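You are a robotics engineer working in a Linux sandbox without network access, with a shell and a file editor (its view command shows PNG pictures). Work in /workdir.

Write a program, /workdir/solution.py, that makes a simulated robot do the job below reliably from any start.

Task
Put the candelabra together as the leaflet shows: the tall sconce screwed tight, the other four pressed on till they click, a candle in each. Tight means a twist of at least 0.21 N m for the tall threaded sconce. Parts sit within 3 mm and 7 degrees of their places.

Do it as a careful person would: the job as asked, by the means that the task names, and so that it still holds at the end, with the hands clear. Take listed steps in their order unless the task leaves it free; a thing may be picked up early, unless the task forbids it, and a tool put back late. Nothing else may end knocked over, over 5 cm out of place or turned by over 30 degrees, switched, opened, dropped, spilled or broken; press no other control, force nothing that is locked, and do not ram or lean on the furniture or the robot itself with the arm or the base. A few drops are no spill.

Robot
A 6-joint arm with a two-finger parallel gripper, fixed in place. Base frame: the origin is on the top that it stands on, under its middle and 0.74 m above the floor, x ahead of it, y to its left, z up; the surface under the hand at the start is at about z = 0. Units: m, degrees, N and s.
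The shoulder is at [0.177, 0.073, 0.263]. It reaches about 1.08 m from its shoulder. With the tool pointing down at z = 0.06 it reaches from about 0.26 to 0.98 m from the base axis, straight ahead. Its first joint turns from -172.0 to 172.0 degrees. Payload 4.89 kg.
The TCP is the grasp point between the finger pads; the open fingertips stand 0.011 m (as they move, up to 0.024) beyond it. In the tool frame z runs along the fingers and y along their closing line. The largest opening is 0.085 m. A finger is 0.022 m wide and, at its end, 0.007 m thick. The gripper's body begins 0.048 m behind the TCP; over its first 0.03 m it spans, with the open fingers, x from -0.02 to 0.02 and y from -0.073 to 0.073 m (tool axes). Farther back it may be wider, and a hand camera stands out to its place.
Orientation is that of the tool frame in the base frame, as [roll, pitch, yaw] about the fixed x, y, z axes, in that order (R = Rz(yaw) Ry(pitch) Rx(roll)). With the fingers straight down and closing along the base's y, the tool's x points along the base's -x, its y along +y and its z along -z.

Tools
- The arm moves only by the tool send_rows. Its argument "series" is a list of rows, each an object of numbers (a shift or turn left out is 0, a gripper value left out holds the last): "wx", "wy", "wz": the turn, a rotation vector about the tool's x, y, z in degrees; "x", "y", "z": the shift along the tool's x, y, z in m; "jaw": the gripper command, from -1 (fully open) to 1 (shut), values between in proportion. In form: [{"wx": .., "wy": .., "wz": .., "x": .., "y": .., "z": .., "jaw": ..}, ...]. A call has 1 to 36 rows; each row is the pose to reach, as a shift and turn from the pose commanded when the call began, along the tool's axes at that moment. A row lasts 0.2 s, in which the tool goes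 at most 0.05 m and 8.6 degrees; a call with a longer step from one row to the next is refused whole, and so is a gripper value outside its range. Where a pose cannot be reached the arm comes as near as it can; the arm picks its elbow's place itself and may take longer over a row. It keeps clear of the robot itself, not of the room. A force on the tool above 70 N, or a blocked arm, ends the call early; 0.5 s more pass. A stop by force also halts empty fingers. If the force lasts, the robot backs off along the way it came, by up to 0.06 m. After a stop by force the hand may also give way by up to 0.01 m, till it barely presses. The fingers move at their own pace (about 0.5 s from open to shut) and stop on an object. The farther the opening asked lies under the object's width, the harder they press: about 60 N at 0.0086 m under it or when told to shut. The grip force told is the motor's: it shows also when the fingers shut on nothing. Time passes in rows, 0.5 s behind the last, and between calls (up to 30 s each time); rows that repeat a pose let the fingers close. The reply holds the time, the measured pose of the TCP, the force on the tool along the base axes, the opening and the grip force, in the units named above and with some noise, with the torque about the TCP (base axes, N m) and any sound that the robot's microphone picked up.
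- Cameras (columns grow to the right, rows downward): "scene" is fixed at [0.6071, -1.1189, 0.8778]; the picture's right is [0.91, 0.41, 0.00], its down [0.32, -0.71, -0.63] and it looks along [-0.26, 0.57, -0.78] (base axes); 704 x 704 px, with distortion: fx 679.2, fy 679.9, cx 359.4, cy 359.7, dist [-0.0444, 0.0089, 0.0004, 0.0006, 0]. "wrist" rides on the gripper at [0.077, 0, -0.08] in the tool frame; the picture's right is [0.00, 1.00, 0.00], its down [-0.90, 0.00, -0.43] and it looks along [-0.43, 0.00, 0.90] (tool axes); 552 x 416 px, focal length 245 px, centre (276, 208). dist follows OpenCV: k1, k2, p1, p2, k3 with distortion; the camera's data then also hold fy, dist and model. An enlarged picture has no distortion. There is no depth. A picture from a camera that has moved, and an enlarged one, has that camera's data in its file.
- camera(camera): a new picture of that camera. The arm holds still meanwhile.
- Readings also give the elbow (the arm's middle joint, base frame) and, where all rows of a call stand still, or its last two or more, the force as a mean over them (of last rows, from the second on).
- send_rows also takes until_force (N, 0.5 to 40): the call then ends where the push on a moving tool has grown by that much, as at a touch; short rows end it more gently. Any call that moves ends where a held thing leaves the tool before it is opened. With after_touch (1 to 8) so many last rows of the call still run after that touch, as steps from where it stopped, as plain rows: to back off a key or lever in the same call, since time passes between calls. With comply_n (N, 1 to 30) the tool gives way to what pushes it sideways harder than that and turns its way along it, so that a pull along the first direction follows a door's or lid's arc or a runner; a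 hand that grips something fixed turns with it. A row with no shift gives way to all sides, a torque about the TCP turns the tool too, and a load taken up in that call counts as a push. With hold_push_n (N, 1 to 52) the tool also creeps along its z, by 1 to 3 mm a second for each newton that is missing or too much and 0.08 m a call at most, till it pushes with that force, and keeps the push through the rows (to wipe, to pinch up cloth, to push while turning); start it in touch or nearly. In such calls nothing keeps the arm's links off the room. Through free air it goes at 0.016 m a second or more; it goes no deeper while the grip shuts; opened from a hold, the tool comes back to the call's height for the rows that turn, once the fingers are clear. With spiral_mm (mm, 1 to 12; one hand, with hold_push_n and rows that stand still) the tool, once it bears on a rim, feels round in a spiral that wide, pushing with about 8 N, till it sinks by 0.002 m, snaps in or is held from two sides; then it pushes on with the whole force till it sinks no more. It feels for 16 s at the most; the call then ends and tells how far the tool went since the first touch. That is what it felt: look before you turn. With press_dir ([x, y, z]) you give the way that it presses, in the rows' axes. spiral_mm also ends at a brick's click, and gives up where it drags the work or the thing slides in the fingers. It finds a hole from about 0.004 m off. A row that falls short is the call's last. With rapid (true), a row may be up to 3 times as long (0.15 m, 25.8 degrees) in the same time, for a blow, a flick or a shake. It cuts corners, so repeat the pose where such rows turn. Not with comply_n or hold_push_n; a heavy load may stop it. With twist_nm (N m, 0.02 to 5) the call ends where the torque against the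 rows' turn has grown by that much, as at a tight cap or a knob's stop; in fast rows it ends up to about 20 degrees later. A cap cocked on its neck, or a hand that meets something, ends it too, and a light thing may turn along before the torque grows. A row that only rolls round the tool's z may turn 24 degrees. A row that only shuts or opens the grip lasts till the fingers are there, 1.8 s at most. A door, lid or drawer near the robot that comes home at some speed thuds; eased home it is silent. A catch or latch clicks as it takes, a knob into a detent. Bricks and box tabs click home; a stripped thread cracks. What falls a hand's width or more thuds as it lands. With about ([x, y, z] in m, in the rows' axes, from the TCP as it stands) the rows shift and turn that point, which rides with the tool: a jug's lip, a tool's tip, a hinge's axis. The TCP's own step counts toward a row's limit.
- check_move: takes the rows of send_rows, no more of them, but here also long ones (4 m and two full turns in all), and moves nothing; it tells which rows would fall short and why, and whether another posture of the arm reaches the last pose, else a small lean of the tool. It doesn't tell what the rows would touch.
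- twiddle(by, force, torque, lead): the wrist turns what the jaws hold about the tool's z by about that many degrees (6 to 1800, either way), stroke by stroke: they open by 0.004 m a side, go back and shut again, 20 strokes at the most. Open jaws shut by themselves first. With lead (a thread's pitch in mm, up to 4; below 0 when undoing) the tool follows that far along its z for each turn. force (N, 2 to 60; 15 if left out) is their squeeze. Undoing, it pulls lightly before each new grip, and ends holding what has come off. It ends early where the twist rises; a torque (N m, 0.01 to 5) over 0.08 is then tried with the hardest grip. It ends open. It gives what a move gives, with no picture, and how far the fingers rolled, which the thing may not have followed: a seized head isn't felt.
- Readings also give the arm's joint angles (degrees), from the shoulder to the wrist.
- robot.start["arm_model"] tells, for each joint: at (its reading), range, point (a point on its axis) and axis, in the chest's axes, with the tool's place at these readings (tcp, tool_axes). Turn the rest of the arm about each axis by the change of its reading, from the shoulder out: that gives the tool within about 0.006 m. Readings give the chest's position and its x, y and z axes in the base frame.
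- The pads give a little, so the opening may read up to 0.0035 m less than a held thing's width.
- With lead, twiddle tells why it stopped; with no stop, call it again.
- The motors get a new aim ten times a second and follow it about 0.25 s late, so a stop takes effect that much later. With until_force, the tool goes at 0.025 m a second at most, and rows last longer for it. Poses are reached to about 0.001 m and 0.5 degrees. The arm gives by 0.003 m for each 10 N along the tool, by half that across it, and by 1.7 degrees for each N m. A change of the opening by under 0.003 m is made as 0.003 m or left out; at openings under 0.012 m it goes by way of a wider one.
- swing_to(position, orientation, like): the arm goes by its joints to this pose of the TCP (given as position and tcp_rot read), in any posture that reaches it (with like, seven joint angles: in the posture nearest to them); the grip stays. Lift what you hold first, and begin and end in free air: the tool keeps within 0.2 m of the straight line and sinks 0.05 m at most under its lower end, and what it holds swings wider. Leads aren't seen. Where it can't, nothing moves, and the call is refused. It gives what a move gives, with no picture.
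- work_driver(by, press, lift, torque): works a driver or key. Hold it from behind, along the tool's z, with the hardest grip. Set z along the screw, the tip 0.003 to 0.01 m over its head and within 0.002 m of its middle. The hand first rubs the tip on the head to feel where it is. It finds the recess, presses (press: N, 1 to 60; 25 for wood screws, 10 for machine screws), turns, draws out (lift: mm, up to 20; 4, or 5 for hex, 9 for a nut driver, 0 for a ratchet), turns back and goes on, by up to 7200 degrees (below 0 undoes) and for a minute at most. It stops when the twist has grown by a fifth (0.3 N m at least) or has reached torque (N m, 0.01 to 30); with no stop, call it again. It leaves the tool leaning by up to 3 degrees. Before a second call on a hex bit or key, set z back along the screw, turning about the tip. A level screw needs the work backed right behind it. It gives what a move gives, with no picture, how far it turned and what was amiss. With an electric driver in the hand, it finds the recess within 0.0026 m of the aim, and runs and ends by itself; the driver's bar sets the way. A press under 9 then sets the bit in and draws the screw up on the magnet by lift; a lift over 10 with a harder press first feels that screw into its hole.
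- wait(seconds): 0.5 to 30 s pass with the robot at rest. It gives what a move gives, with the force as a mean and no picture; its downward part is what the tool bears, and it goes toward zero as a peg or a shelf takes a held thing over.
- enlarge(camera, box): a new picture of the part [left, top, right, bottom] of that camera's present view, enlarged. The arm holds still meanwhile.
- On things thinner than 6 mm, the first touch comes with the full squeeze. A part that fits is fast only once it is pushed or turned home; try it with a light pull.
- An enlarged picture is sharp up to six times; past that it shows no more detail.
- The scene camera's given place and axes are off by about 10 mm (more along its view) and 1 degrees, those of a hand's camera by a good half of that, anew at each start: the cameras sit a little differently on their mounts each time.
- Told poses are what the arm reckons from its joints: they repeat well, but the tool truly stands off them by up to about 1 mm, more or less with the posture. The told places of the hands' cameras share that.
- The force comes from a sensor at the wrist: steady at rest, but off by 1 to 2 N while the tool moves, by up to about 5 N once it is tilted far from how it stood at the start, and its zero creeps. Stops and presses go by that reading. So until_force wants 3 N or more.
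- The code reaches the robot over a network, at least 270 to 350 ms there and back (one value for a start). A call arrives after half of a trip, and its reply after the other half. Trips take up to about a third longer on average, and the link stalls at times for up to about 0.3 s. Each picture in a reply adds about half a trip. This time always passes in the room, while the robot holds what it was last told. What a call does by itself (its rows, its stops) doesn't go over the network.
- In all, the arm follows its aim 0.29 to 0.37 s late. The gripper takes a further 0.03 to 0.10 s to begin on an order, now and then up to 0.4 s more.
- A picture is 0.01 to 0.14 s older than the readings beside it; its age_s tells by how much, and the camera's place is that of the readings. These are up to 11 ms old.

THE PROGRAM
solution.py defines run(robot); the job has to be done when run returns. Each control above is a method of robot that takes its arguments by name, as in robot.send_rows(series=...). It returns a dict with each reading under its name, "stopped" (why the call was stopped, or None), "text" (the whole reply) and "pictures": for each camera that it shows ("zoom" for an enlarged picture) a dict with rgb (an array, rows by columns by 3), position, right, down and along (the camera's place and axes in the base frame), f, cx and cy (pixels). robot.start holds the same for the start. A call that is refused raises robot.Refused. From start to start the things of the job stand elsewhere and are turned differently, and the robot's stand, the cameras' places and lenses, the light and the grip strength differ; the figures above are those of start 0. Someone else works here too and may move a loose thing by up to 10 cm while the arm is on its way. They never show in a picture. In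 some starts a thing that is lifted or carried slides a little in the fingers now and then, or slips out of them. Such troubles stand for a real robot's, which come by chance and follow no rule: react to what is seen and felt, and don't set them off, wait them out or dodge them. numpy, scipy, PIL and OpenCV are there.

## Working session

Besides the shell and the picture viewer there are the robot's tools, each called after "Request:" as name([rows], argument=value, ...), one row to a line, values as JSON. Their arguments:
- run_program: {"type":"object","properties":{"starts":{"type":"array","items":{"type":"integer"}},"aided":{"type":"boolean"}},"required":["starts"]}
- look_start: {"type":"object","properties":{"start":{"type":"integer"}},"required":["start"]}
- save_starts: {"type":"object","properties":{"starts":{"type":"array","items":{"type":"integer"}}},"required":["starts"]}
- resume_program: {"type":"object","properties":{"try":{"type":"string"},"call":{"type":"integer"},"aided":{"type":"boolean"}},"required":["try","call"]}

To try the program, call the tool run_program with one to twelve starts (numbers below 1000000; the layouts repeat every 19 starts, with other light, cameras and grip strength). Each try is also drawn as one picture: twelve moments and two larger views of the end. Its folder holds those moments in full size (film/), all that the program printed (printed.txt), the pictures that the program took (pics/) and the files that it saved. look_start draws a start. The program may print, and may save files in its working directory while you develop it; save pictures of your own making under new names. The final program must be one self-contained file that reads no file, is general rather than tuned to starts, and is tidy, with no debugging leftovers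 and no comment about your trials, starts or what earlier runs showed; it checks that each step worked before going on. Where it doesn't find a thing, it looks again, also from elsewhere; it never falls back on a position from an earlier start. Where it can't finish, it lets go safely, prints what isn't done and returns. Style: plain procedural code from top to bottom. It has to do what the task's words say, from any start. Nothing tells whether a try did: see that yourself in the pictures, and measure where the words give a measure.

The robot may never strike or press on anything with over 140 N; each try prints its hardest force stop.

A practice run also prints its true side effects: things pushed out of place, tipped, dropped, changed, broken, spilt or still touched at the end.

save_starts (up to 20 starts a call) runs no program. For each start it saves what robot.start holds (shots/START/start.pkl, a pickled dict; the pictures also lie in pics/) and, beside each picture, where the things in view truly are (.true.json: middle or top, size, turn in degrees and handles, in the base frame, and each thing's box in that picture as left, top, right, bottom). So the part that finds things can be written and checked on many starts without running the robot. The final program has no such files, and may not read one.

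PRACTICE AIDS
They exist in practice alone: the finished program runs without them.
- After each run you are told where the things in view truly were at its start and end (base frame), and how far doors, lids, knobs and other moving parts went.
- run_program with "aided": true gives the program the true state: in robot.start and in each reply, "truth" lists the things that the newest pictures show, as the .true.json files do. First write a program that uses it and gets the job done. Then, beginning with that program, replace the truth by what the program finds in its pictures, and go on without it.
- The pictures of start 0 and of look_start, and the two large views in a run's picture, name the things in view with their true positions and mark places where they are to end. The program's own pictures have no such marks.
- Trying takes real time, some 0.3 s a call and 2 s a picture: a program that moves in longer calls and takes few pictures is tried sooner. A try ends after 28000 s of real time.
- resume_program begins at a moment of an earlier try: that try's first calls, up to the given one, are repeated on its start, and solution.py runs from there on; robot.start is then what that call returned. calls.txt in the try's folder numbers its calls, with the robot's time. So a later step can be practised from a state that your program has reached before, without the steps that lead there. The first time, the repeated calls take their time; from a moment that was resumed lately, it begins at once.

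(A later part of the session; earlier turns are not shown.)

```bash
cd /workdir && wc -l src/*.py && cat tmp/mk.sh && cat src/a_geometry.py src/b_arm.py
```

```text
  206 src/a_geometry.py
  288 src/b_arm.py
   70 src/c_vision.py
   98 src/d_measure.py
  142 src/e_find.py
  202 src/f_survey.py
  155 src/g_plan.py
  319 src/h_steps.py
   91 src/z_dev.py
 1571 total
cd /workdir; cat src/[a-z]_*.py > tmp/lib.py; cp tmp/lib.py solution.py
if [ -n "$1" ]; then python3 -c "
import sys; print('RESUME =', repr(open(sys.argv[1],'rb').read()))" $1 >> solution.py; fi
"""Put the candelabra together: foot, long arm, bead, short arm, tall sconce, drip sconces, candles.

Parts are found by colour and measured by fitting their shapes to the edges in the wrist camera's
pictures. Every move is checked against a model of what stands on the table. Poses are 4 x 4
matrices in the base frame; a part's z runs up its axis from the middle of its underside.
"""
from functools import cache

import cv2
import numpy as np
from scipy.spatial.transform import Rotation

MM = 0.001
UP = np.array([0.0, 0.0, 1.0])


class Record:
    """A plain bundle of named values."""

    def __init__(self, **values):
        self.__dict__.update(values)


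# ---------------------------------------------------------------- poses

def pose(position=(0, 0, 0), rotvec=(0, 0, 0)):
    """A pose, or a stack of poses, from positions and rotation vectors in radians."""
    position, rotvec = np.broadcast_arrays(np.array(position, float), np.array(rotvec, float))
    T = np.zeros(position.shape[:-1] + (4, 4))
    T[..., :3, :3] = Rotation.from_rotvec(rotvec.copy()).as_matrix()
    T[..., :3, 3] = position
    T[..., 3, 3] = 1
    return T


def shift(x=0.0, y=0.0, z=0.0):
    return pose(np.stack(np.broadcast_arrays(x, y, z), -1))


def turn(axis, degrees):
    return pose(rotvec=np.multiply.outer(np.radians(degrees), np.eye(3)['xyz'.index(axis)]))


def inverse(T):
    return np.linalg.inv(T)


def apply(T, points):
    return points @ np.swapaxes(T[..., :3, :3], -1, -2) + T[..., None, :3, 3]


def rotvec_of(T):
    return Rotation.from_matrix(T[..., :3, :3]).as_rotvec()


def norm(vectors):
    return np.linalg.norm(vectors, axis=-1)


def dot(a, b):
    return np.sum(a * b, -1)


def angle_between(a, b):
    return np.degrees(np.arctan2(norm(np.cross(a, b)), dot(a, b)))


def tilt_of(T):
    return angle_between(T[..., :3, 2], UP)


def levelled(T):
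    """The pose turned about its own z until its y is level."""
    return T @ turn('z', np.degrees(np.arctan2(-T[2, 1], -T[2, 0])))


def grid(*ranges):
    """Every combination of the given values, as one flat array per range."""
    return [values.ravel() for values in np.meshgrid(*ranges, indexing='ij')]


# ---------------------------------------------------------------- shapes (sizes in mm)

def lathe(profile, x=0.0, sides=32):
    """Rings of a turned body; the profile (radius, height) runs up its outside."""
    a = np.arange(sides) * 2 * np.pi / sides
    grow = 2 / (1 + np.cos(np.pi / sides))
    return MM * np.array([np.c_[x + grow * r * np.cos(a), grow * r * np.sin(a), np.full(sides, z)]
                          for r, z in profile])


def prism(profile, x=0.0, y=0.0):
    """Rings of a square-cornered body; the profile is (half length, half width, height)."""
    return MM * np.array([[[x + a, y + b, z], [x - a, y + b, z], [x - a, y - b, z], [x + a, y - b, z]]
                          for a, b, z in profile])


def cuboid(a, b, low, high, x=0.0, y=0.0):
    return prism([(0, 0, low), (a, b, low), (a, b, high), (0, 0, high)], x, y)


def make_mesh(*bodies):
    """Faces of the bodies, and their edges with the two faces that meet there."""
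    quads, ends, faces, flat = [], [], [], []
    for rings in bodies:
        after = np.roll(rings, -1, 1)
        q = np.stack([rings[:-1], after[:-1], after[1:], rings[1:]], 2)
        ids = sum(map(len, quads)) + np.arange(q.shape[0] * q.shape[1]).reshape(q.shape[:2])
        quads.append(q.reshape(-1, 4, 3))
        flat.append(np.full(ids.size, 0.99 if rings.shape[1] == 4 else 0.5))
        for axis, corner in ((0, 1), (1, 3)):
            ends.append(q[:, :, [0, corner]].reshape(-1, 2, 3))
            faces.append(np.c_[ids.ravel(), np.roll(ids, 1, axis).ravel()])
    quads, ends, faces, flat = map(np.concatenate, (quads, ends, faces, flat))
    normals = np.cross(quads[:, 2] - quads[:, 0], quads[:, 3] - quads[:, 1])
    normals /= norm(normals)[:, None] + 1e-15
    real = norm(ends[:, 0] - ends[:, 1]) > 1e-6
    ends, faces = ends[real], faces[real]
    corners = quads[:, 0]
    middle = (corners.min(0) + corners.max(0)) / 2
    return Record(bodies=bodies, quads=quads, normals=normals, ends=ends, faces=faces, corners=corners, middle=middle,
                  radius=norm(corners - middle).max(), round=bodies[0].shape[1] > 4,
                  bands=[rings[k:k + 2].reshape(-1, 3) for rings in bodies for k in range(len(rings) - 1)],
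                  sharp=dot(normals[faces[:, 0]], normals[faces[:, 1]]) < flat[faces[:, 0]])


def rod(radius, low, high, x=0.0, y=0.0):
    """A solid for collision checks: middle, half sizes and the rounding of its upright edges."""
    return MM * np.array([x, y, (low + high) / 2, radius, radius, (high - low) / 2, radius])


def box(a, b, low, high, x=0.0, y=0.0):
    return MM * np.array([x, y, (low + high) / 2, a, b, (high - low) / 2, 0])


def solid_distance(solid, points):
    q = np.abs(points - solid[:3]) - solid[3:6]
    x, y = q[..., 0] + solid[6], q[..., 1] + solid[6]
    side = np.hypot(np.maximum(x, 0), np.maximum(y, 0)) + np.minimum(np.maximum(x, y), 0) - solid[6]
    return np.hypot(np.maximum(side, 0), np.maximum(q[..., 2], 0)) + np.minimum(np.maximum(side, q[..., 2]), 0)


def solid_points(solid, spacing):
    """Points spread over the surface of a solid."""
    points = np.column_stack(grid(*[np.linspace(-1, 1, int(np.ceil(2 * h / spacing)) + 1) for h in solid[3:6]]))
    points = points[np.abs(points).max(1) == 1]
    if solid[6]:
        points[:, :2] *= (np.abs(points[:, :2]).max(1) / (norm(points[:, :2]) + 1e-9))[:, None]
    return solid[:3] + points * solid[3:6]


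def cross_arm(name, half, pin, depth):
    bar = prism([(6.35, 6.35, 0), (half, 12, 0), (half, 12, 10), (6.35, 6.35, 10), (6.35, 6.35, 0)])
    pins = [lathe([(0, 10), (2.8, 10), (2.8, 17), (0, 17)], x, 12) for x in (pin, -pin)]
    return Record(name=name, colour='iron', holds=[(24, 0, 10, 0), (24, 2.5, 12.5, 10), (24, 2.5, 12.5, -10)],
                  symmetry=180, rests=(0,), depth=depth, slack=3, pin=pin, mesh=make_mesh(bar, *pins),
                  solids=[box(half, 12, 0, 10), rod(3, 10, 17, pin), rod(3, 10, 17, -pin)])


POST = Record(mesh=make_mesh(prism([(0, 0, 56), (6, 6, 56), (6, 6, 104), (3.5, 3.5, 108), (0, 0, 108)])))

# For each part: its holds (a width, the heights between which the pads bear, and the roll of the closing
# line; the first hold is for fitting it), the step of the turns about its axis that leave it the same,
# the tilts at which it rests on a flat top, how deep it goes onto its seat, and how far above the seat
# it may come to bear when it is rightly on.
FOOT = Record(
    name='foot', colour='iron', holds=[(12, 60, 100, 0)], symmetry=90, rests=(0,),
    mesh=make_mesh(lathe([(0, 0), (75, 0), (75, 7.6), (45, 11), (22.5, 16.5), (11.3, 27.5), (16.9, 41.7),
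                          (11.6, 49.6), (18, 52.7), (18, 56), (0, 56)], sides=48), *POST.mesh.bodies,
                   lathe([(0, 108), (4, 108), (4, 119), (3, 120), (0, 120)], sides=16)),
    solids=[rod(75, 0, 10), rod(45, 10, 17), rod(19, 17, 56), box(6, 6, 56, 120)])
LONG_ARM = cross_arm('long arm', 122, 110, 64)
SHORT_ARM = cross_arm('short arm', 88, 76, 22)
BEAD = Record(
    name='bead', colour='oak', holds=[(37.5, 6, 26, 0), (32, 4, 28, 90), (32, 4, 28, -90)], symmetry=15,
    rests=(0, 90), depth=54, slack=3,
    mesh=make_mesh(lathe([(9.9, 0), (13, 0), (17.9, 8), (19.1, 16), (17.9, 24), (13, 32), (9.9, 32), (9.9, 0)])),
    solids=[rod(19.1, 0, 32)])
TALL_SCONCE = Record(
    name='tall sconce', colour='brass', holds=[(28.2, 14, 42, 0), (42, 9, 33, 90), (42, 9, 33, -90)], symmetry=15,
    rests=(0, 90, 180), depth=12, slack=10,
    mesh=make_mesh(lathe([(0, 12), (5, 12), (5, 0), (11.6, 0), (11.6, 4), (14.15, 8), (14.15, 42), (11.5, 42),
                          (11.5, 21), (0, 21)])),
    solids=[rod(14.2, 0, 42)])
DRIP_SCONCE = Record(
    name='drip sconce', colour='brass', holds=[(27.5, 13.5, 33, 0), (45.6, 3, 22, 0)], symmetry=15,
    rests=(0, 47, 115, 180), depth=7, slack=4,
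    mesh=make_mesh(lathe([(0, 0), (11, 0), (11, 6.7), (22.8, 12), (22.8, 13), (13.6, 11), (13.6, 33), (11.85, 33),
                          (11.85, 12), (0, 12)])),
    solids=[rod(11, 0, 7), rod(17, 7, 10), rod(23, 10, 13), rod(13.7, 13, 33)])
CANDLE = Record(
    name='candle', colour='wax', holds=[(20.8, 66, 95, 0)], symmetry=15, rests=(0, 90), depth=21, slack=4,
    mesh=make_mesh(lathe([(0, 0), (10.4, 0), (10.4, 95), (8, 100.5), (3, 104), (0, 104)])),
    solids=[rod(10.4, 0, 110)])
PARTS = (FOOT, LONG_ARM, SHORT_ARM, CANDLE, DRIP_SCONCE, TALL_SCONCE, BEAD)

# The felt board with its candle rack (at its +x end) and pegs, the leaflet, and the robot's own stand.
BOARD = Record(
    name='board', colour='felt', rests=(0,), mesh=make_mesh(cuboid(400, 125, 0, 9), cuboid(85, 55, 9, 35, 275, -52.5)),
    solids=[box(400, 125, 0, 9), box(86, 56, 9, 35, 275, -52.5)]
    + [rod(3, 9, 16, x, y) for x, y in ((-285, -10), (-165, -85), (-245, -85), (-325, -85))],
    holes=MM * np.array([(215, -85, 13), (275, -85, 13), (335, -85, 13), (245, -20, 13), (305, -20, 13)]))
LEAFLET = Record(name='leaflet', lean=28, mesh=make_mesh(cuboid(210, 0.5, 0, 310)), solids=[box(215, 52, 0, 313, 0, 48)])
STAND = Record(
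    name='stand', mesh=make_mesh(cuboid(150, 160, 68, 102, 5, -59), lathe([(0, 102), (80, 102), (80, 330), (0, 330)], 60)),
    solids=[box(150, 160, 66, 103, 5, -59), rod(80, 103, 330, 60), rod(28, 103, 1200, -88, -168)])


# ---------------------------------------------------------------- the arm and the hand

SHOULDER = np.array([0.06, 0.0, 0.263])
UPPER_ARM, FOREARM, ARM_OFFSET, WRIST_LINK, HAND_LENGTH = 0.425, 0.3922, 0.1333, 0.1, 0.242
JOINT_LOW = np.radians([-166, -90, 3, -60, 22, -170])
JOINT_HIGH = np.radians([166, 108, 157, 265, 158, 170])
SPARE_LOW, SPARE_HIGH = np.radians([[2, 2, 12, 2, 2, 3], [2, 2, 2, 2, 2, 3]])
LINK_RADII = np.r_[np.full(6, 0.062), np.linspace(0.06, 0.047, 10), np.full(15, 0.047)]
OPEN = 0.085
CAMERA = shift(0.077, 0, -0.0795) @ turn('y', -25.48) @ turn('z', 90)


def joints_for(T):
    """The six joint angles for tool poses, elbow up; not a number where a pose is out of reach."""
    along, across = T[..., :3, 2], T[..., :3, 0]
    wrist = T[..., :3, 3] - HAND_LENGTH * along - SHOULDER
    with np.errstate(invalid='ignore', divide='ignore'):
        pan = np.arctan2(wrist[..., 1], wrist[..., 0]) - np.arcsin(ARM_OFFSET / norm(wrist[..., :2]))
        ahead = np.stack([np.cos(pan), np.sin(pan), 0 * pan], -1)
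        side = np.cross(UP, ahead)
        link = np.cross(side, along)
        link /= norm(link)[..., None]
        end = wrist + WRIST_LINK * link
        x, z = dot(end, ahead), end[..., 2]
        elbow = np.arccos((x * x + z * z - UPPER_ARM ** 2 - FOREARM ** 2) / (2 * UPPER_ARM * FOREARM))
        lift = np.arctan2(x, z) - np.arctan2(FOREARM * np.sin(elbow), UPPER_ARM + FOREARM * np.cos(elbow))
        pitch = lift + elbow - np.arctan2(link[..., 2], -dot(link, ahead))
        roll = np.arctan2(dot(np.cross(link, across), along), dot(link, across))
        return np.stack([pan, lift, elbow, pitch, np.arccos(dot(side, along)), roll], -1)


def in_reach(q, spare=1.0):
    return ((q > JOINT_LOW + spare * SPARE_LOW) & (q < JOINT_HIGH - spare * SPARE_HIGH)).all(-1)


def arm_frames(q):
    """Frames at the shoulder, the elbow, the two wrist joints and the TCP."""
    q = np.degrees(np.moveaxis(q, -1, 0))
    shoulder = pose(SHOULDER) @ turn('z', q[0]) @ turn('y', q[1])
    elbow = shoulder @ shift(z=UPPER_ARM) @ turn('y', q[2])
    first = elbow @ shift(z=FOREARM) @ turn('y', -q[3])
    second = first @ shift(WRIST_LINK, ARM_OFFSET) @ turn('x', 90 - q[4])
    return shoulder, elbow, first, second, second @ turn('z', -q[5]) @ turn('y', 180) @ shift(z=HAND_LENGTH)


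def link_points(q):
    """Points along the middles of the upper arm, the forearm and the wrist."""
    shoulder, elbow, first, second, _ = arm_frames(q)
    return np.concatenate([
        apply(shoulder, np.linspace([0, 0.138, 0.2], [0, 0.138, UPPER_ARM], 6)),
        apply(elbow, np.linspace([0, 0, 0], [0, 0, FOREARM], 10)),
        apply(first, np.linspace([0, -0.02, 0], [0, ARM_OFFSET, 0], 6)),
        apply(second, np.linspace([-WRIST_LINK - 0.02, 0, 0], [0, 0, 0], 5)),
        apply(second, np.linspace([0, 0, 0.02], [0, 0, -0.07], 4))], -2)


def fingertip(width):
    """How far the fingertips stand beyond the TCP."""
    return MM * np.interp(width / MM, [12, 25, 40, 60, 85], [25.1, 25.0, 23.6, 19.8, 11.5])


def finger_solids(width):
    y, tip = width / MM / 2, fingertip(width) / MM
    return [solid for s in (1, -1) for solid in (box(11, 3.7, tip - 37.5, tip, 0, s * (y + 3.7)),
                                                 box(11, 3.3, tip - 45, tip - 7, 0, s * (y + 10.7)),
                                                 box(19, 15, tip - 62, tip - 37, 0, s * (y + 15)))]


BODY_SOLIDS = [box(20, 72, -95, -48), rod(42, -170, -82), box(16, 17, -122, -83, -40), box(16, 17, -116, -80, 81)]
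BODY_POINTS = np.concatenate([solid_points(solid, 16 * MM) for solid in BODY_SOLIDS])


def hand_points(width):
    """Points on the hand in the tool frame, and the gap that each should keep beyond the least."""
    fingers = np.concatenate([solid_points(solid, spacing * MM)
                              for solid, spacing in zip(finger_solids(width), (6, 8, 12) * 2)])
    points = np.concatenate([fingers, BODY_POINTS])
    return points, np.interp(fingertip(width) - points[:, 2], [0.03, 0.07], [0, 0.005])


def distance_to(things, points, cap=0.06):
    """Distance from points to the table and the given things, up to a cap."""
    gap = np.minimum(points[..., 2], cap)
    flat, least = points.reshape(-1, 3), gap.reshape(-1)
    for thing in things:
        local = (flat - thing.T[:3, 3]) @ thing.T[:3, :3]
        solids = np.array(thing.kind.solids)
        low, high = (solids[:, :3] - solids[:, 3:6]).min(0) - cap, (solids[:, :3] + solids[:, 3:6]).max(0) + cap
        near = np.flatnonzero(((local > low) & (local < high)).all(1))
        for solid in solids if len(near) else ():
            least[near] = np.minimum(least[near], solid_distance(solid, local[near]))
    return gap


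def load_points(kind):
    return np.concatenate([solid_points(solid, 14 * MM) for solid in kind.solids])


def clearance(things, poses, width, load=None):
    """For each tool pose the least gap from hand, arm and load (points in the tool frame) to the things."""
    q = joints_for(poses)
    good = in_reach(q, 0)
    gap = np.full(len(poses), -1.0)
    if good.any():
        points, extra = hand_points(width)
        if load is not None:
            points, extra = np.concatenate([points, load]), np.r_[extra, np.zeros(len(load))]
        links = link_points(q[good])
        body = apply(poses[good], BODY_POINTS[::5])
        gap[good] = np.min([(distance_to(things, apply(poses[good], points)) - extra).min(1),
                            (distance_to(things, links, 0.12) - LINK_RADII).min(1),
                            norm(body[:, :, None] - links[:, None, :16]).min((1, 2)) - 0.06], 0)
    return gap


# ---------------------------------------------------------------- the model of what is where

def add_thing(job, kind, T):
    job.things.append(Record(kind=kind, T=T, parent=None))
    return job.things[-1]


def middle_of(thing):
    return apply(thing.T, thing.kind.mesh.middle)[0]


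def things_of(job, kind):
    return [thing for thing in job.things if thing.kind is kind]


def obstacles(job, *besides):
    return [thing for thing in job.things if thing not in (job.held, *besides)]


def loose_parts(job):
    return [thing for thing in obstacles(job, job.foot) if thing.kind in PARTS and not thing.parent]


def forget(job, thing):
    """Drop a thing from the model and note where to look for it."""
    job.things.remove(thing)
    job.foot = None if thing is job.foot else job.foot
    job.lost_at.append(middle_of(thing) * [1, 1, 0])


def set_pose(job, thing, T):
    """Give a thing a new pose; what sits on it goes along."""
    for child in job.things:
        if child.parent is thing:
            set_pose(job, child, T @ inverse(thing.T) @ child.T)
    thing.T = T


# ---------------------------------------------------------------- moving

def tool_pose(job):
    return pose(job.reading['position'], Rotation.from_euler('xyz', job.reading['tcp_rot'], degrees=True).as_rotvec())


def held_points(job):
    return apply(job.grasp, load_points(job.held.kind)) if job.held else None


def take_reading(job, reading):
    """Keep the newest reading, and notice when a held part has left the fingers."""
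    job.reading = reading
    trace(job, 'reply')  # dev
    job.clicked |= any(sound in str(reading.get('heard')) for sound in ('snap', 'click'))
    if job.held:
        job.held.T = tool_pose(job) @ job.grasp
        if reading['width'] < job.held_width - 5 * MM or 'left the' in (reading['stopped'] or ''):
            lost, job.held = job.held, None
            forget(job, lost)
            raise RuntimeError(f'the {lost.kind.name} slipped out of the fingers')
    return reading


def send(job, rows, **options):
    trace(job, 'send', len(rows), options)  # dev
    return take_reading(job, job.robot.send_rows(series=rows, **options))


def set_fingers(job, width):
    send(job, [{'jaw': float(np.clip(1 - 2 * width / OPEN, -1, 1))}])


def rows_for(start, poses):
    steps = inverse(start) @ poses
    return [dict(zip(('x', 'y', 'z', 'wx', 'wy', 'wz'), map(float, values)))
            for values in np.c_[steps[:, :3, 3], np.degrees(rotvec_of(steps))]]


def straight_leg(start, end, count=200):
    share = np.linspace(0, 1, count)[:, None]
    return pose(share * (end - start)[:3, 3]) @ start @ pose(rotvec=share * rotvec_of(inverse(start) @ end))


def joint_leg(start, end, count=500):
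    return arm_frames(np.linspace(joints_for(start), joints_for(end), count))[-1]


def leg_rows(leg, step):
    """How many rows of at most this step (and a matching turn) it takes to reach each pose of a leg."""
    moves = inverse(leg[:-1]) @ leg[1:]
    return np.r_[0, np.cumsum(np.maximum(norm(moves[:, :3, 3]) / step, np.degrees(norm(rotvec_of(moves))) / 7))]


def follow(job, leg, step=0.04):
    """Go along a leg, starting and stopping softly."""
    rows = leg_rows(leg, step)
    calls = int(np.ceil(rows[-1] / 24 + 1e-9))
    for call in range(calls):
        count = int(np.ceil(rows[-1] / calls)) + 2
        pace = np.minimum(np.minimum(np.arange(count), np.arange(count)[::-1]) + 1, 3)
        at = (call + np.cumsum(pace) / pace.sum()) * rows[-1] / calls
        poses = leg[np.minimum(np.searchsorted(rows, at - 1e-9), len(leg) - 1)]
        reading = send(job, rows_for(tool_pose(job), poses))
        if reading['stopped'] or norm((tool_pose(job) - poses[-1])[:3, 3]) > 0.012:
            raise RuntimeError(f"a move fell short ({reading['stopped']})")


def settle_at(job, goal, within=0.45 * MM):
    """Go straight to a pose nearby and correct until the tool reads that pose."""
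    for _ in range(4):
        miss = inverse(tool_pose(job)) @ goal
        if norm(miss[:3, 3]) < within and np.degrees(norm(rotvec_of(miss))) < 0.5:
            break
        follow(job, straight_leg(tool_pose(job), goal), 0.02)


def feel_to(job, goal, force):
    """Go slowly and straight towards a pose; tell whether a touch ended the move."""
    start = tool_pose(job)
    count = int(np.clip(np.ceil(leg_rows(np.array([start, goal]), 4 * MM)[-1]), 1, 36))
    rows = rows_for(start, straight_leg(start, goal, count + 1)[1:])
    return bool(send(job, rows, until_force=force)['stopped'])


def drawn_in(T):
    """The pose, brought towards the shoulder as far as it takes to be in reach."""
    inward = np.r_[(SHOULDER - T[:3, 3])[:2], 0]
    options = pose(np.outer(np.arange(0, 0.3, 0.02), inward / norm(inward))) @ T
    return options[np.argmax(in_reach(joints_for(options), 0.5))]


def leg_is_clear(things, leg, width, load, straight):
    """A straight leg may stay as tight as its ends are; any other must soon leave them for free air."""
    rows = leg_rows(leg, 0.012)
    at = np.linspace(0, rows[-1], int(rows[-1]) + 2)
    poses = leg[np.searchsorted(rows, at - 1e-9)]
    gap = clearance(things, poses, width, load)
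    if straight:
        need = min(gap[0], 0.012)
    else:
        need = np.minimum(np.minimum(gap[0] + 3 * MM * at, gap[-1] + 3 * MM * at[::-1]), 0.02)
    return (gap > np.maximum(need - 1 * MM, -0.1)).all() and np.abs(np.diff(joints_for(poses), axis=0)).max() < 1


def find_route(job, start, goal, width, load):
    """Legs from start to goal: straight out, across by the joints as low as is clear, straight in."""
    things = obstacles(job)
    low = min(start[2, 3], goal[2, 3])
    detours = [[(0, 0, max(height - T[2, 3], 0)) for T in (start, goal)] for height in low + np.arange(0, 0.4, 0.04)]
    detours += list(np.random.default_rng(0).uniform([-0.12, -0.12, 0], [0.12, 0.12, 0.25], (40, 2, 3)))
    for out, back in detours:
        first, last = drawn_in(pose(out) @ start), drawn_in(pose(back) @ goal)
        if not in_reach(joints_for(np.array([first, last])), 0).all():
            continue
        legs = [straight_leg(start, first), joint_leg(first, last), straight_leg(goal, last)]
        if all(leg_is_clear(things, legs[k], width, load, k != 1) for k in (0, 2, 1)):
            return [leg for leg in (legs[0], legs[1], legs[2][::-1]) if leg_rows(leg, 0.04)[-1] > 0.01]
    return None


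def travel(job, goal):
    """Take the tool to a pose by a clear route; tell whether there was one."""
    legs = find_route(job, tool_pose(job), goal, job.reading['width'], held_points(job))
    for leg in legs or ():
        follow(job, leg, 0.02 if job.held and job.held.kind is FOOT else 0.04)
    return legs is not None


def go_to(job, goal):
    if not travel(job, goal):
        raise RuntimeError('there is no clear route')
    settle_at(job, goal)
```

```bash
cd /workdir && cat src/g_plan.py src/z_dev.py
```

```text
# ---------------------------------------------------------------- choosing grips and places

PLAY = 8 * MM
APPROACH = 0.075
HOVER = 0.06
MOST_TILT = 62
JOINT_WEIGHTS = np.array([1, 1, 1, 0.6, 0.6, 0.3])


@cache
def grips_for(kind, hold):
    """Tool poses in a part's frame that grip it by this hold, with a cost for each."""
    width, low, high = MM * np.array(hold[:3])
    offsets = [0] if kind.mesh.round else np.linspace(-0.075, 0.075, 7)
    offset, lean, depth = grid(offsets, np.arange(-180, 180, 7.5), (1, 0.6, 0.2))
    past = depth * ((high - low) / 2 - 1.5 * MM)
    T = shift(offset, 0, (low + high) / 2) @ turn('x', hold[3]) @ turn('y', 180 + lean) @ shift(z=past - fingertip(width))
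    way_in = shift(z=1) @ T[:, None] @ shift(z=-np.linspace(0, 0.03, 4))
    gap = distance_to([Record(kind=kind, T=shift(z=1))], apply(way_in, hand_points(width + PLAY)[0])).min((1, 2))
    cost = np.abs(offset) / 0.025 + np.abs(lean) / 90 + 1.5 * (1 - depth)
    return Record(T=T, width=width, central=np.abs(offset) < MM, cost=np.where(gap > 0.5 * MM, cost, np.inf))


def room_for_hand(things, poses, width, rise, margin):
    """Which tool poses leave room for the hand: there, straight above and on the way out along the fingers."""
    good = np.ones(len(poses), bool)
    moves = [(0, 0), *[(0, back) for back in (APPROACH, 0.05, 0.03, 0.012)], *[(up, 0) for up in np.linspace(rise, 0.012, 4)]]
    for up, back in moves:
        at = shift(z=up) @ poses[good] @ shift(z=-back)
        good[good] = in_reach(joints_for(at)) & (clearance(things, at, width) > (margin if up or back else 0.8 * MM))
    return good


def best_place(job, part, places, grip, width):
    """The best of the places for a part held by this grip, or None."""
    poses = places.poses @ grip
    q, near = joints_for(poses), joints_for(tool_pose(job))
    cost = places.cost + 0.2 * np.abs(q - near) @ JOINT_WEIGHTS
    if places.final:
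        entry = places.poses[0, :3, 3] + part.kind.depth * MM * UP
        cost += blocked_sight(job, shift(z=places.rise) @ poses, entry, 0.02) + (part.kind is TALL_SCONCE) * q[:, 5]
    usable = np.flatnonzero(in_reach(q) & (tilt_of(poses) > 180 - MOST_TILT))
    order = usable[np.argsort(cost[usable])][:96]
    for margin in (5 * MM, 1 * MM):
        for batch in np.array_split(order, len(order) // 12 + 1):
            for k in batch[room_for_hand(obstacles(job, part), poses[batch], width + PLAY, places.rise, margin)]:
                return places.poses[k]
    return None


def plan_grip(job, part, places):
    """The best way to take a part so that the hand can also leave it at one of the places, or None."""
    kind, others = part.kind, obstacles(job, part)
    frames = (levelled(part.T) if kind.symmetry < 90 else part.T) @ turn('z', np.arange(0, 360, kind.symmetry))
    for hold in kind.holds[:(1 if places.final else 9) * bool(len(places.poses))]:
        grips, leads_on = grips_for(kind, hold), {}
        spins, ids = grid(range(len(frames)), range(len(grips.T)))
        poses = frames[spins] @ grips.T[ids]
        q, tilt = joints_for(poses), 180 - tilt_of(poses)
        end_tilt = 180 - tilt_of(places.poses[[0, -1], None] @ grips.T).max(0)[ids]
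        cost = (grips.cost[ids] + (tilt / 40) ** 2 + (end_tilt / 40) ** 2 + 4 * np.abs(poses[:, 2, 1])
                + 0.2 * np.abs(q - joints_for(tool_pose(job))) @ JOINT_WEIGHTS)
        usable = in_reach(q) & np.isfinite(cost) & (np.maximum(tilt, end_tilt) < MOST_TILT)
        if places.final:
            usable &= grips.central[ids] & (end_tilt < (48 if kind is CANDLE else 5))
        order = np.flatnonzero(usable)[np.argsort(cost[usable])]
        for margin in (5 * MM, 1 * MM):
            for batch in np.array_split(order, len(order) // 24 + 1):
                for k in batch[room_for_hand(others, poses[batch], grips.width + PLAY, 0.03, margin)]:
                    if ids[k] not in leads_on:
                        leads_on[ids[k]] = best_place(job, part, places, grips.T[ids[k]], grips.width) is not None
                    if leads_on[ids[k]]:
                        return Record(frame=frames[spins[k]], grip=grips.T[ids[k]], width=grips.width)
    return None


def look_up(chart, points):
    cells = np.clip(np.rint((points + CHART_REACH) / CELL).astype(int), 0, len(chart) - 1)
    return chart[cells[..., 1], cells[..., 0]]


def chart_gaps(things):
    """For each cell of the chart, how far it is to the nearest of the things, seen from above."""
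    outlines = [(apply(thing.T, solid_points(solid, 0.03))[:, :2] + CHART_REACH) / CELL
                for thing in things for solid in thing.kind.solids[thing.kind is BOARD:]]
    return CELL * cv2.distanceTransform(1 - paint(CHART.shape[:2], outlines), cv2.DIST_L2, 5)


def table_spots(job, room):
    """Poses spread over the table and the felt, this far from the table's edge at least."""
    spots = CHART[::2, ::2][job.table_room[::2, ::2] > room]
    return pose(spots + top_under(job, spots)[:, None] * UP)


def lies_flat(job, points):
    """Whether sets of points are wholly over the felt or wholly beside it."""
    beyond = beyond_felt(things_of(job, BOARD)[0], points)
    return (beyond.max(-1) < -3 * MM) | (beyond.min(-1) > 4 * MM)


def awkwardness(points):
    """A cost for points too near to the arm or too far from it for easy work."""
    return 10 * np.maximum(np.abs(norm((points - SHOULDER)[..., :2]) - 0.6) - 0.12, 0)


def rest_places(job, part, tilt):
    """Free flat places where a part can be set down at this tilt, clear of where the candelabra will be."""
    kind = part.kind
    poses = (table_spots(job, 0.1)[::2, None] @ rest_poses(kind, tilt, np.arange(0, 360, 15))).reshape(-1, 4, 4)
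    corners = kind.mesh.corners
    points = apply(poses, corners[::len(corners) // 16 | 1] if kind.mesh.round else load_points(kind)[::7])
    gap = look_up(chart_gaps(obstacles(job, part)), points).min(1)
    if job.foot:
        gap = np.minimum(gap, norm((points - job.foot.T[:3, 3])[..., :2]).min(1) - 0.135)
    spot, next_grip = poses[:, :3, 3], poses @ turn('y', 180 + min(tilt, 55) - tilt)
    cost = (50 * np.maximum(0.1 - gap, 0) + awkwardness(spot) + norm(spot - middle_of(part))
            + 0.2 * (top_under(job, spot) == 0) + 3 * (tilt > 0) * ~in_reach(joints_for(next_grip), 4))
    usable = lies_flat(job, points) & (gap > 0.03) & (look_up(job.table_room, points).min(1) > 0.05)
    poses, cost = poses[usable], cost[usable]
    if tilt:
        poses, cost = np.concatenate([poses, poses @ turn('z', 180)]), np.tile(cost, 2)
    return Record(poses=poses, cost=cost, rise=0.03, final=False)


def seat_places(seat):
    poses = seat.on.part.T @ seat.offset @ turn('z', np.arange(0, 360, seat.kind.symmetry))
    return Record(poses=poses, cost=np.zeros(len(poses)), rise=seat.kind.depth * MM + HOVER, final=True)


def foot_place(job):
    """Where the foot should stand, its x along the long arm, and whether that is where it stands now.

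    It has to stand flat to take the pressing, with every sconce in reach and the other things clear of
    the arms.
    """
    foot, gaps = job.foot, chart_gaps(obstacles(job, job.foot))
    poses = np.concatenate([foot.T @ turn('z', np.array([0, 90])),
                            (table_spots(job, 0.16)[:, None] @ turn('z', np.arange(0, 180, 15))).reshape(-1, 4, 4)])
    stays, spot = np.arange(len(poses)) < 2, poses[:, :3, 3]
    sconces = apply(poses, MM * np.array([(0, 0, 0), (LONG_ARM.pin, 0, 0), (-LONG_ARM.pin, 0, 0),
                                          (0, SHORT_ARM.pin, 0), (0, -SHORT_ARM.pin, 0)]))
    gap = (look_up(gaps, sconces) - [0.075, 0.023, 0.023, 0.023, 0.023]).min(1)
    way = look_up(gaps, np.linspace(foot.T[:3, 3], spot, 12)).min(0)
    cost = (60 * np.maximum(0.09 - gap, 0) + awkwardness(sconces).max(1) + 4 * norm(spot - foot.T[:3, 3])
            + 4 * (way < min(0.085, look_up(gaps, foot.T[:3, 3]) - 0.005)) + (spot[:, 2] > foot.T[2, 3] + 6 * MM) - 3 * stays)
    rim = spot[:, None] + apply(turn('z', np.arange(0, 360, 15)), np.array([0.075, 0, 0]))[:, 0]
    usable = np.flatnonzero(lies_flat(job, rim) & (tilt_of(poses) < 1.5) & (gap > 0.025))
    upright = turn('z', np.arange(0, 360, 60)) @ turn('y', 180)
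    for k in usable[np.argsort(cost[usable])][:200]:
        if all(room_for_hand(obstacles(job, foot), pose(sconce + 0.11 * UP) @ upright, 0.04, 0.2, 0.01).any()
               for sconce in sconces[k]):
            return poses[k], stays[k]
    raise RuntimeError('there is no room for the candelabra')


import pickle as _pickle, time as _time
np.set_printoptions(suppress=True, precision=1, linewidth=220)
DEV = Record(calls=0, last='', truth={}, notes=[], log=None, resumed=False)
_NAMES = {'iron candelabra foot': 'foot', 'long cross arm': 'long arm', 'short cross arm': 'short arm', 'short red candle': 'candle',
          'oak spacer bead': 'bead', 'drip sconce': 'drip sconce', 'tall threaded sconce': 'tall sconce', 'blue felt board': 'board'}
_KINDS = {k.name: k for k in (*PARTS, BOARD, LEAFLET, STAND)}


def _log(text, show=False):
    if DEV.log is None:
        DEV.log = open('trace.txt', 'w')
    DEV.log.write(text + '\n'); DEV.log.flush()
    if show: print(text)


class _Spy:
    def __init__(self, robot):
        self._r = robot
    def __getattr__(self, name):
        value = getattr(self._r, name)
        if name in ('start', 'Refused'): return value
        def call(**kw):
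            DEV.calls += 1
            r = value(**kw)
            t = r.get('truth')
            if t is not None: DEV.truth = t['things'] if isinstance(t, dict) else t
            if 'position' in r:
                o = {k: (np.round(v, 2).tolist() if k == 'press_dir' else v) for k, v in kw.items() if k != 'series'}
                rows = kw.get('series') or [{}]
                _log('%4d %6.1f %s n%d %s %s -> p%s r%s f%s t%s w%.1f g%.0f %s %s' % (
                    DEV.calls, r['time_s'], name[:4], len(rows), o or '', ('jaw%.2f' % rows[-1]['jaw']) if 'jaw' in rows[-1] else '', np.array(r['position']) / MM,
                    np.array(r['tcp_rot']), np.array(r.get('mean force', r.get('ft_force'))), r['torque'], r['width'] / MM, r['grasp_force'],
                    r.get('heard', ''), (r['stopped'] or '')[:70]))
            return r
        return call


def trace(job, *a):
    pass


def note(job, tag, found, views, extra=''):
    c = apply(found.T, found.kind.mesh.middle)[0]
    ts = [t for t in DEV.truth if _NAMES.get(t['name']) == found.kind.name]
    err = ''
    if ts and views:
        t = min(ts, key=lambda t: norm(np.array(t['centre']) - c))
        err = ' err %s ttilt %s tyaw %s' % ((c - t['centre']) / MM, t['tilt'], t['yaw'])
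    _log('# %d [%d] %.0fs %s %s at %s tilt %.1f yaw %.1f m%.2f s%.2f %s%s' % (len(DEV.notes), DEV.calls, job.reading['time_s'], tag, found.kind.name, c / MM, tilt_of(found.T),
         np.degrees(np.arctan2(found.T[1, 0], found.T[0, 0])), found.match, found.sight, extra, err))
    DEV.notes.append(dict(tag=tag, kind=found.kind.name, T=found.T, mount=job.mount, balance=job.balance, things=[(t.kind.name, t.T) for t in job.things],
                          held=job.things.index(job.held) if job.held else None, truth=DEV.truth, table=getattr(job, 'table_room', None) if tag == 'survey' else None,
                          views=[dict(png=cv2.imencode('.png', v.rgb)[1], told=v.told, tool=v.hand.T, width=2 * (v.hand.kind.solids[0][1] - 3.7 * MM), f=v.f, centre=v.centre) for v in views]))


def checkpoint(job, seats):
    n = sum(bool(s.part) for s in seats)
    _log('## checkpoint %d after call %d, %.0f s, cpu %.0f' % (n, DEV.calls, job.reading['time_s'], _time.process_time()))
    ix = lambda t: job.things.index(t) if t in job.things else None
    _pickle.dump(dict(things=[(t.kind.name, t.T, ix(t.parent)) for t in job.things], seats=[ix(s.part) for s in seats], foot=ix(job.foot), calls=DEV.calls,
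                      **{k: getattr(job, k) for k in ('mount', 'balance', 'told_offsets', 'lost_at', 'tried_at', 'table_room')}), open('check%d.pkl' % n, 'wb'))


def resume(job, seats):
    job.robot = _Spy(job.robot)
    if RESUME:
        d = _pickle.loads(RESUME)
        job.things = [Record(kind=_KINDS[k], T=np.array(T), parent=None) for k, T, _ in d['things']]
        for t, (_, _, p) in zip(job.things, d['things']): t.parent = None if p is None else job.things[p]
        for s, p in zip(seats, d['seats']): s.part = None if p is None else job.things[p]
        job.foot = job.things[d['foot']]; DEV.calls = d['calls']
        for k in ('mount', 'balance', 'told_offsets', 'lost_at', 'tried_at', 'table_room'): setattr(job, k, d[k])
        globals()['survey'] = lambda job: None


def finish(job, seats):
    _pickle.dump(DEV.notes, open('notes.pkl', 'wb'))
    print('time %.0f calls %d cpu %.0f' % (job.reading['time_s'], DEV.calls, _time.process_time()))


_run = run
def run(robot):
    try:
        _run(robot)
    except Exception:
        _pickle.dump(DEV.notes, open('notes.pkl', 'wb'))
        raise

RESUME = None
```

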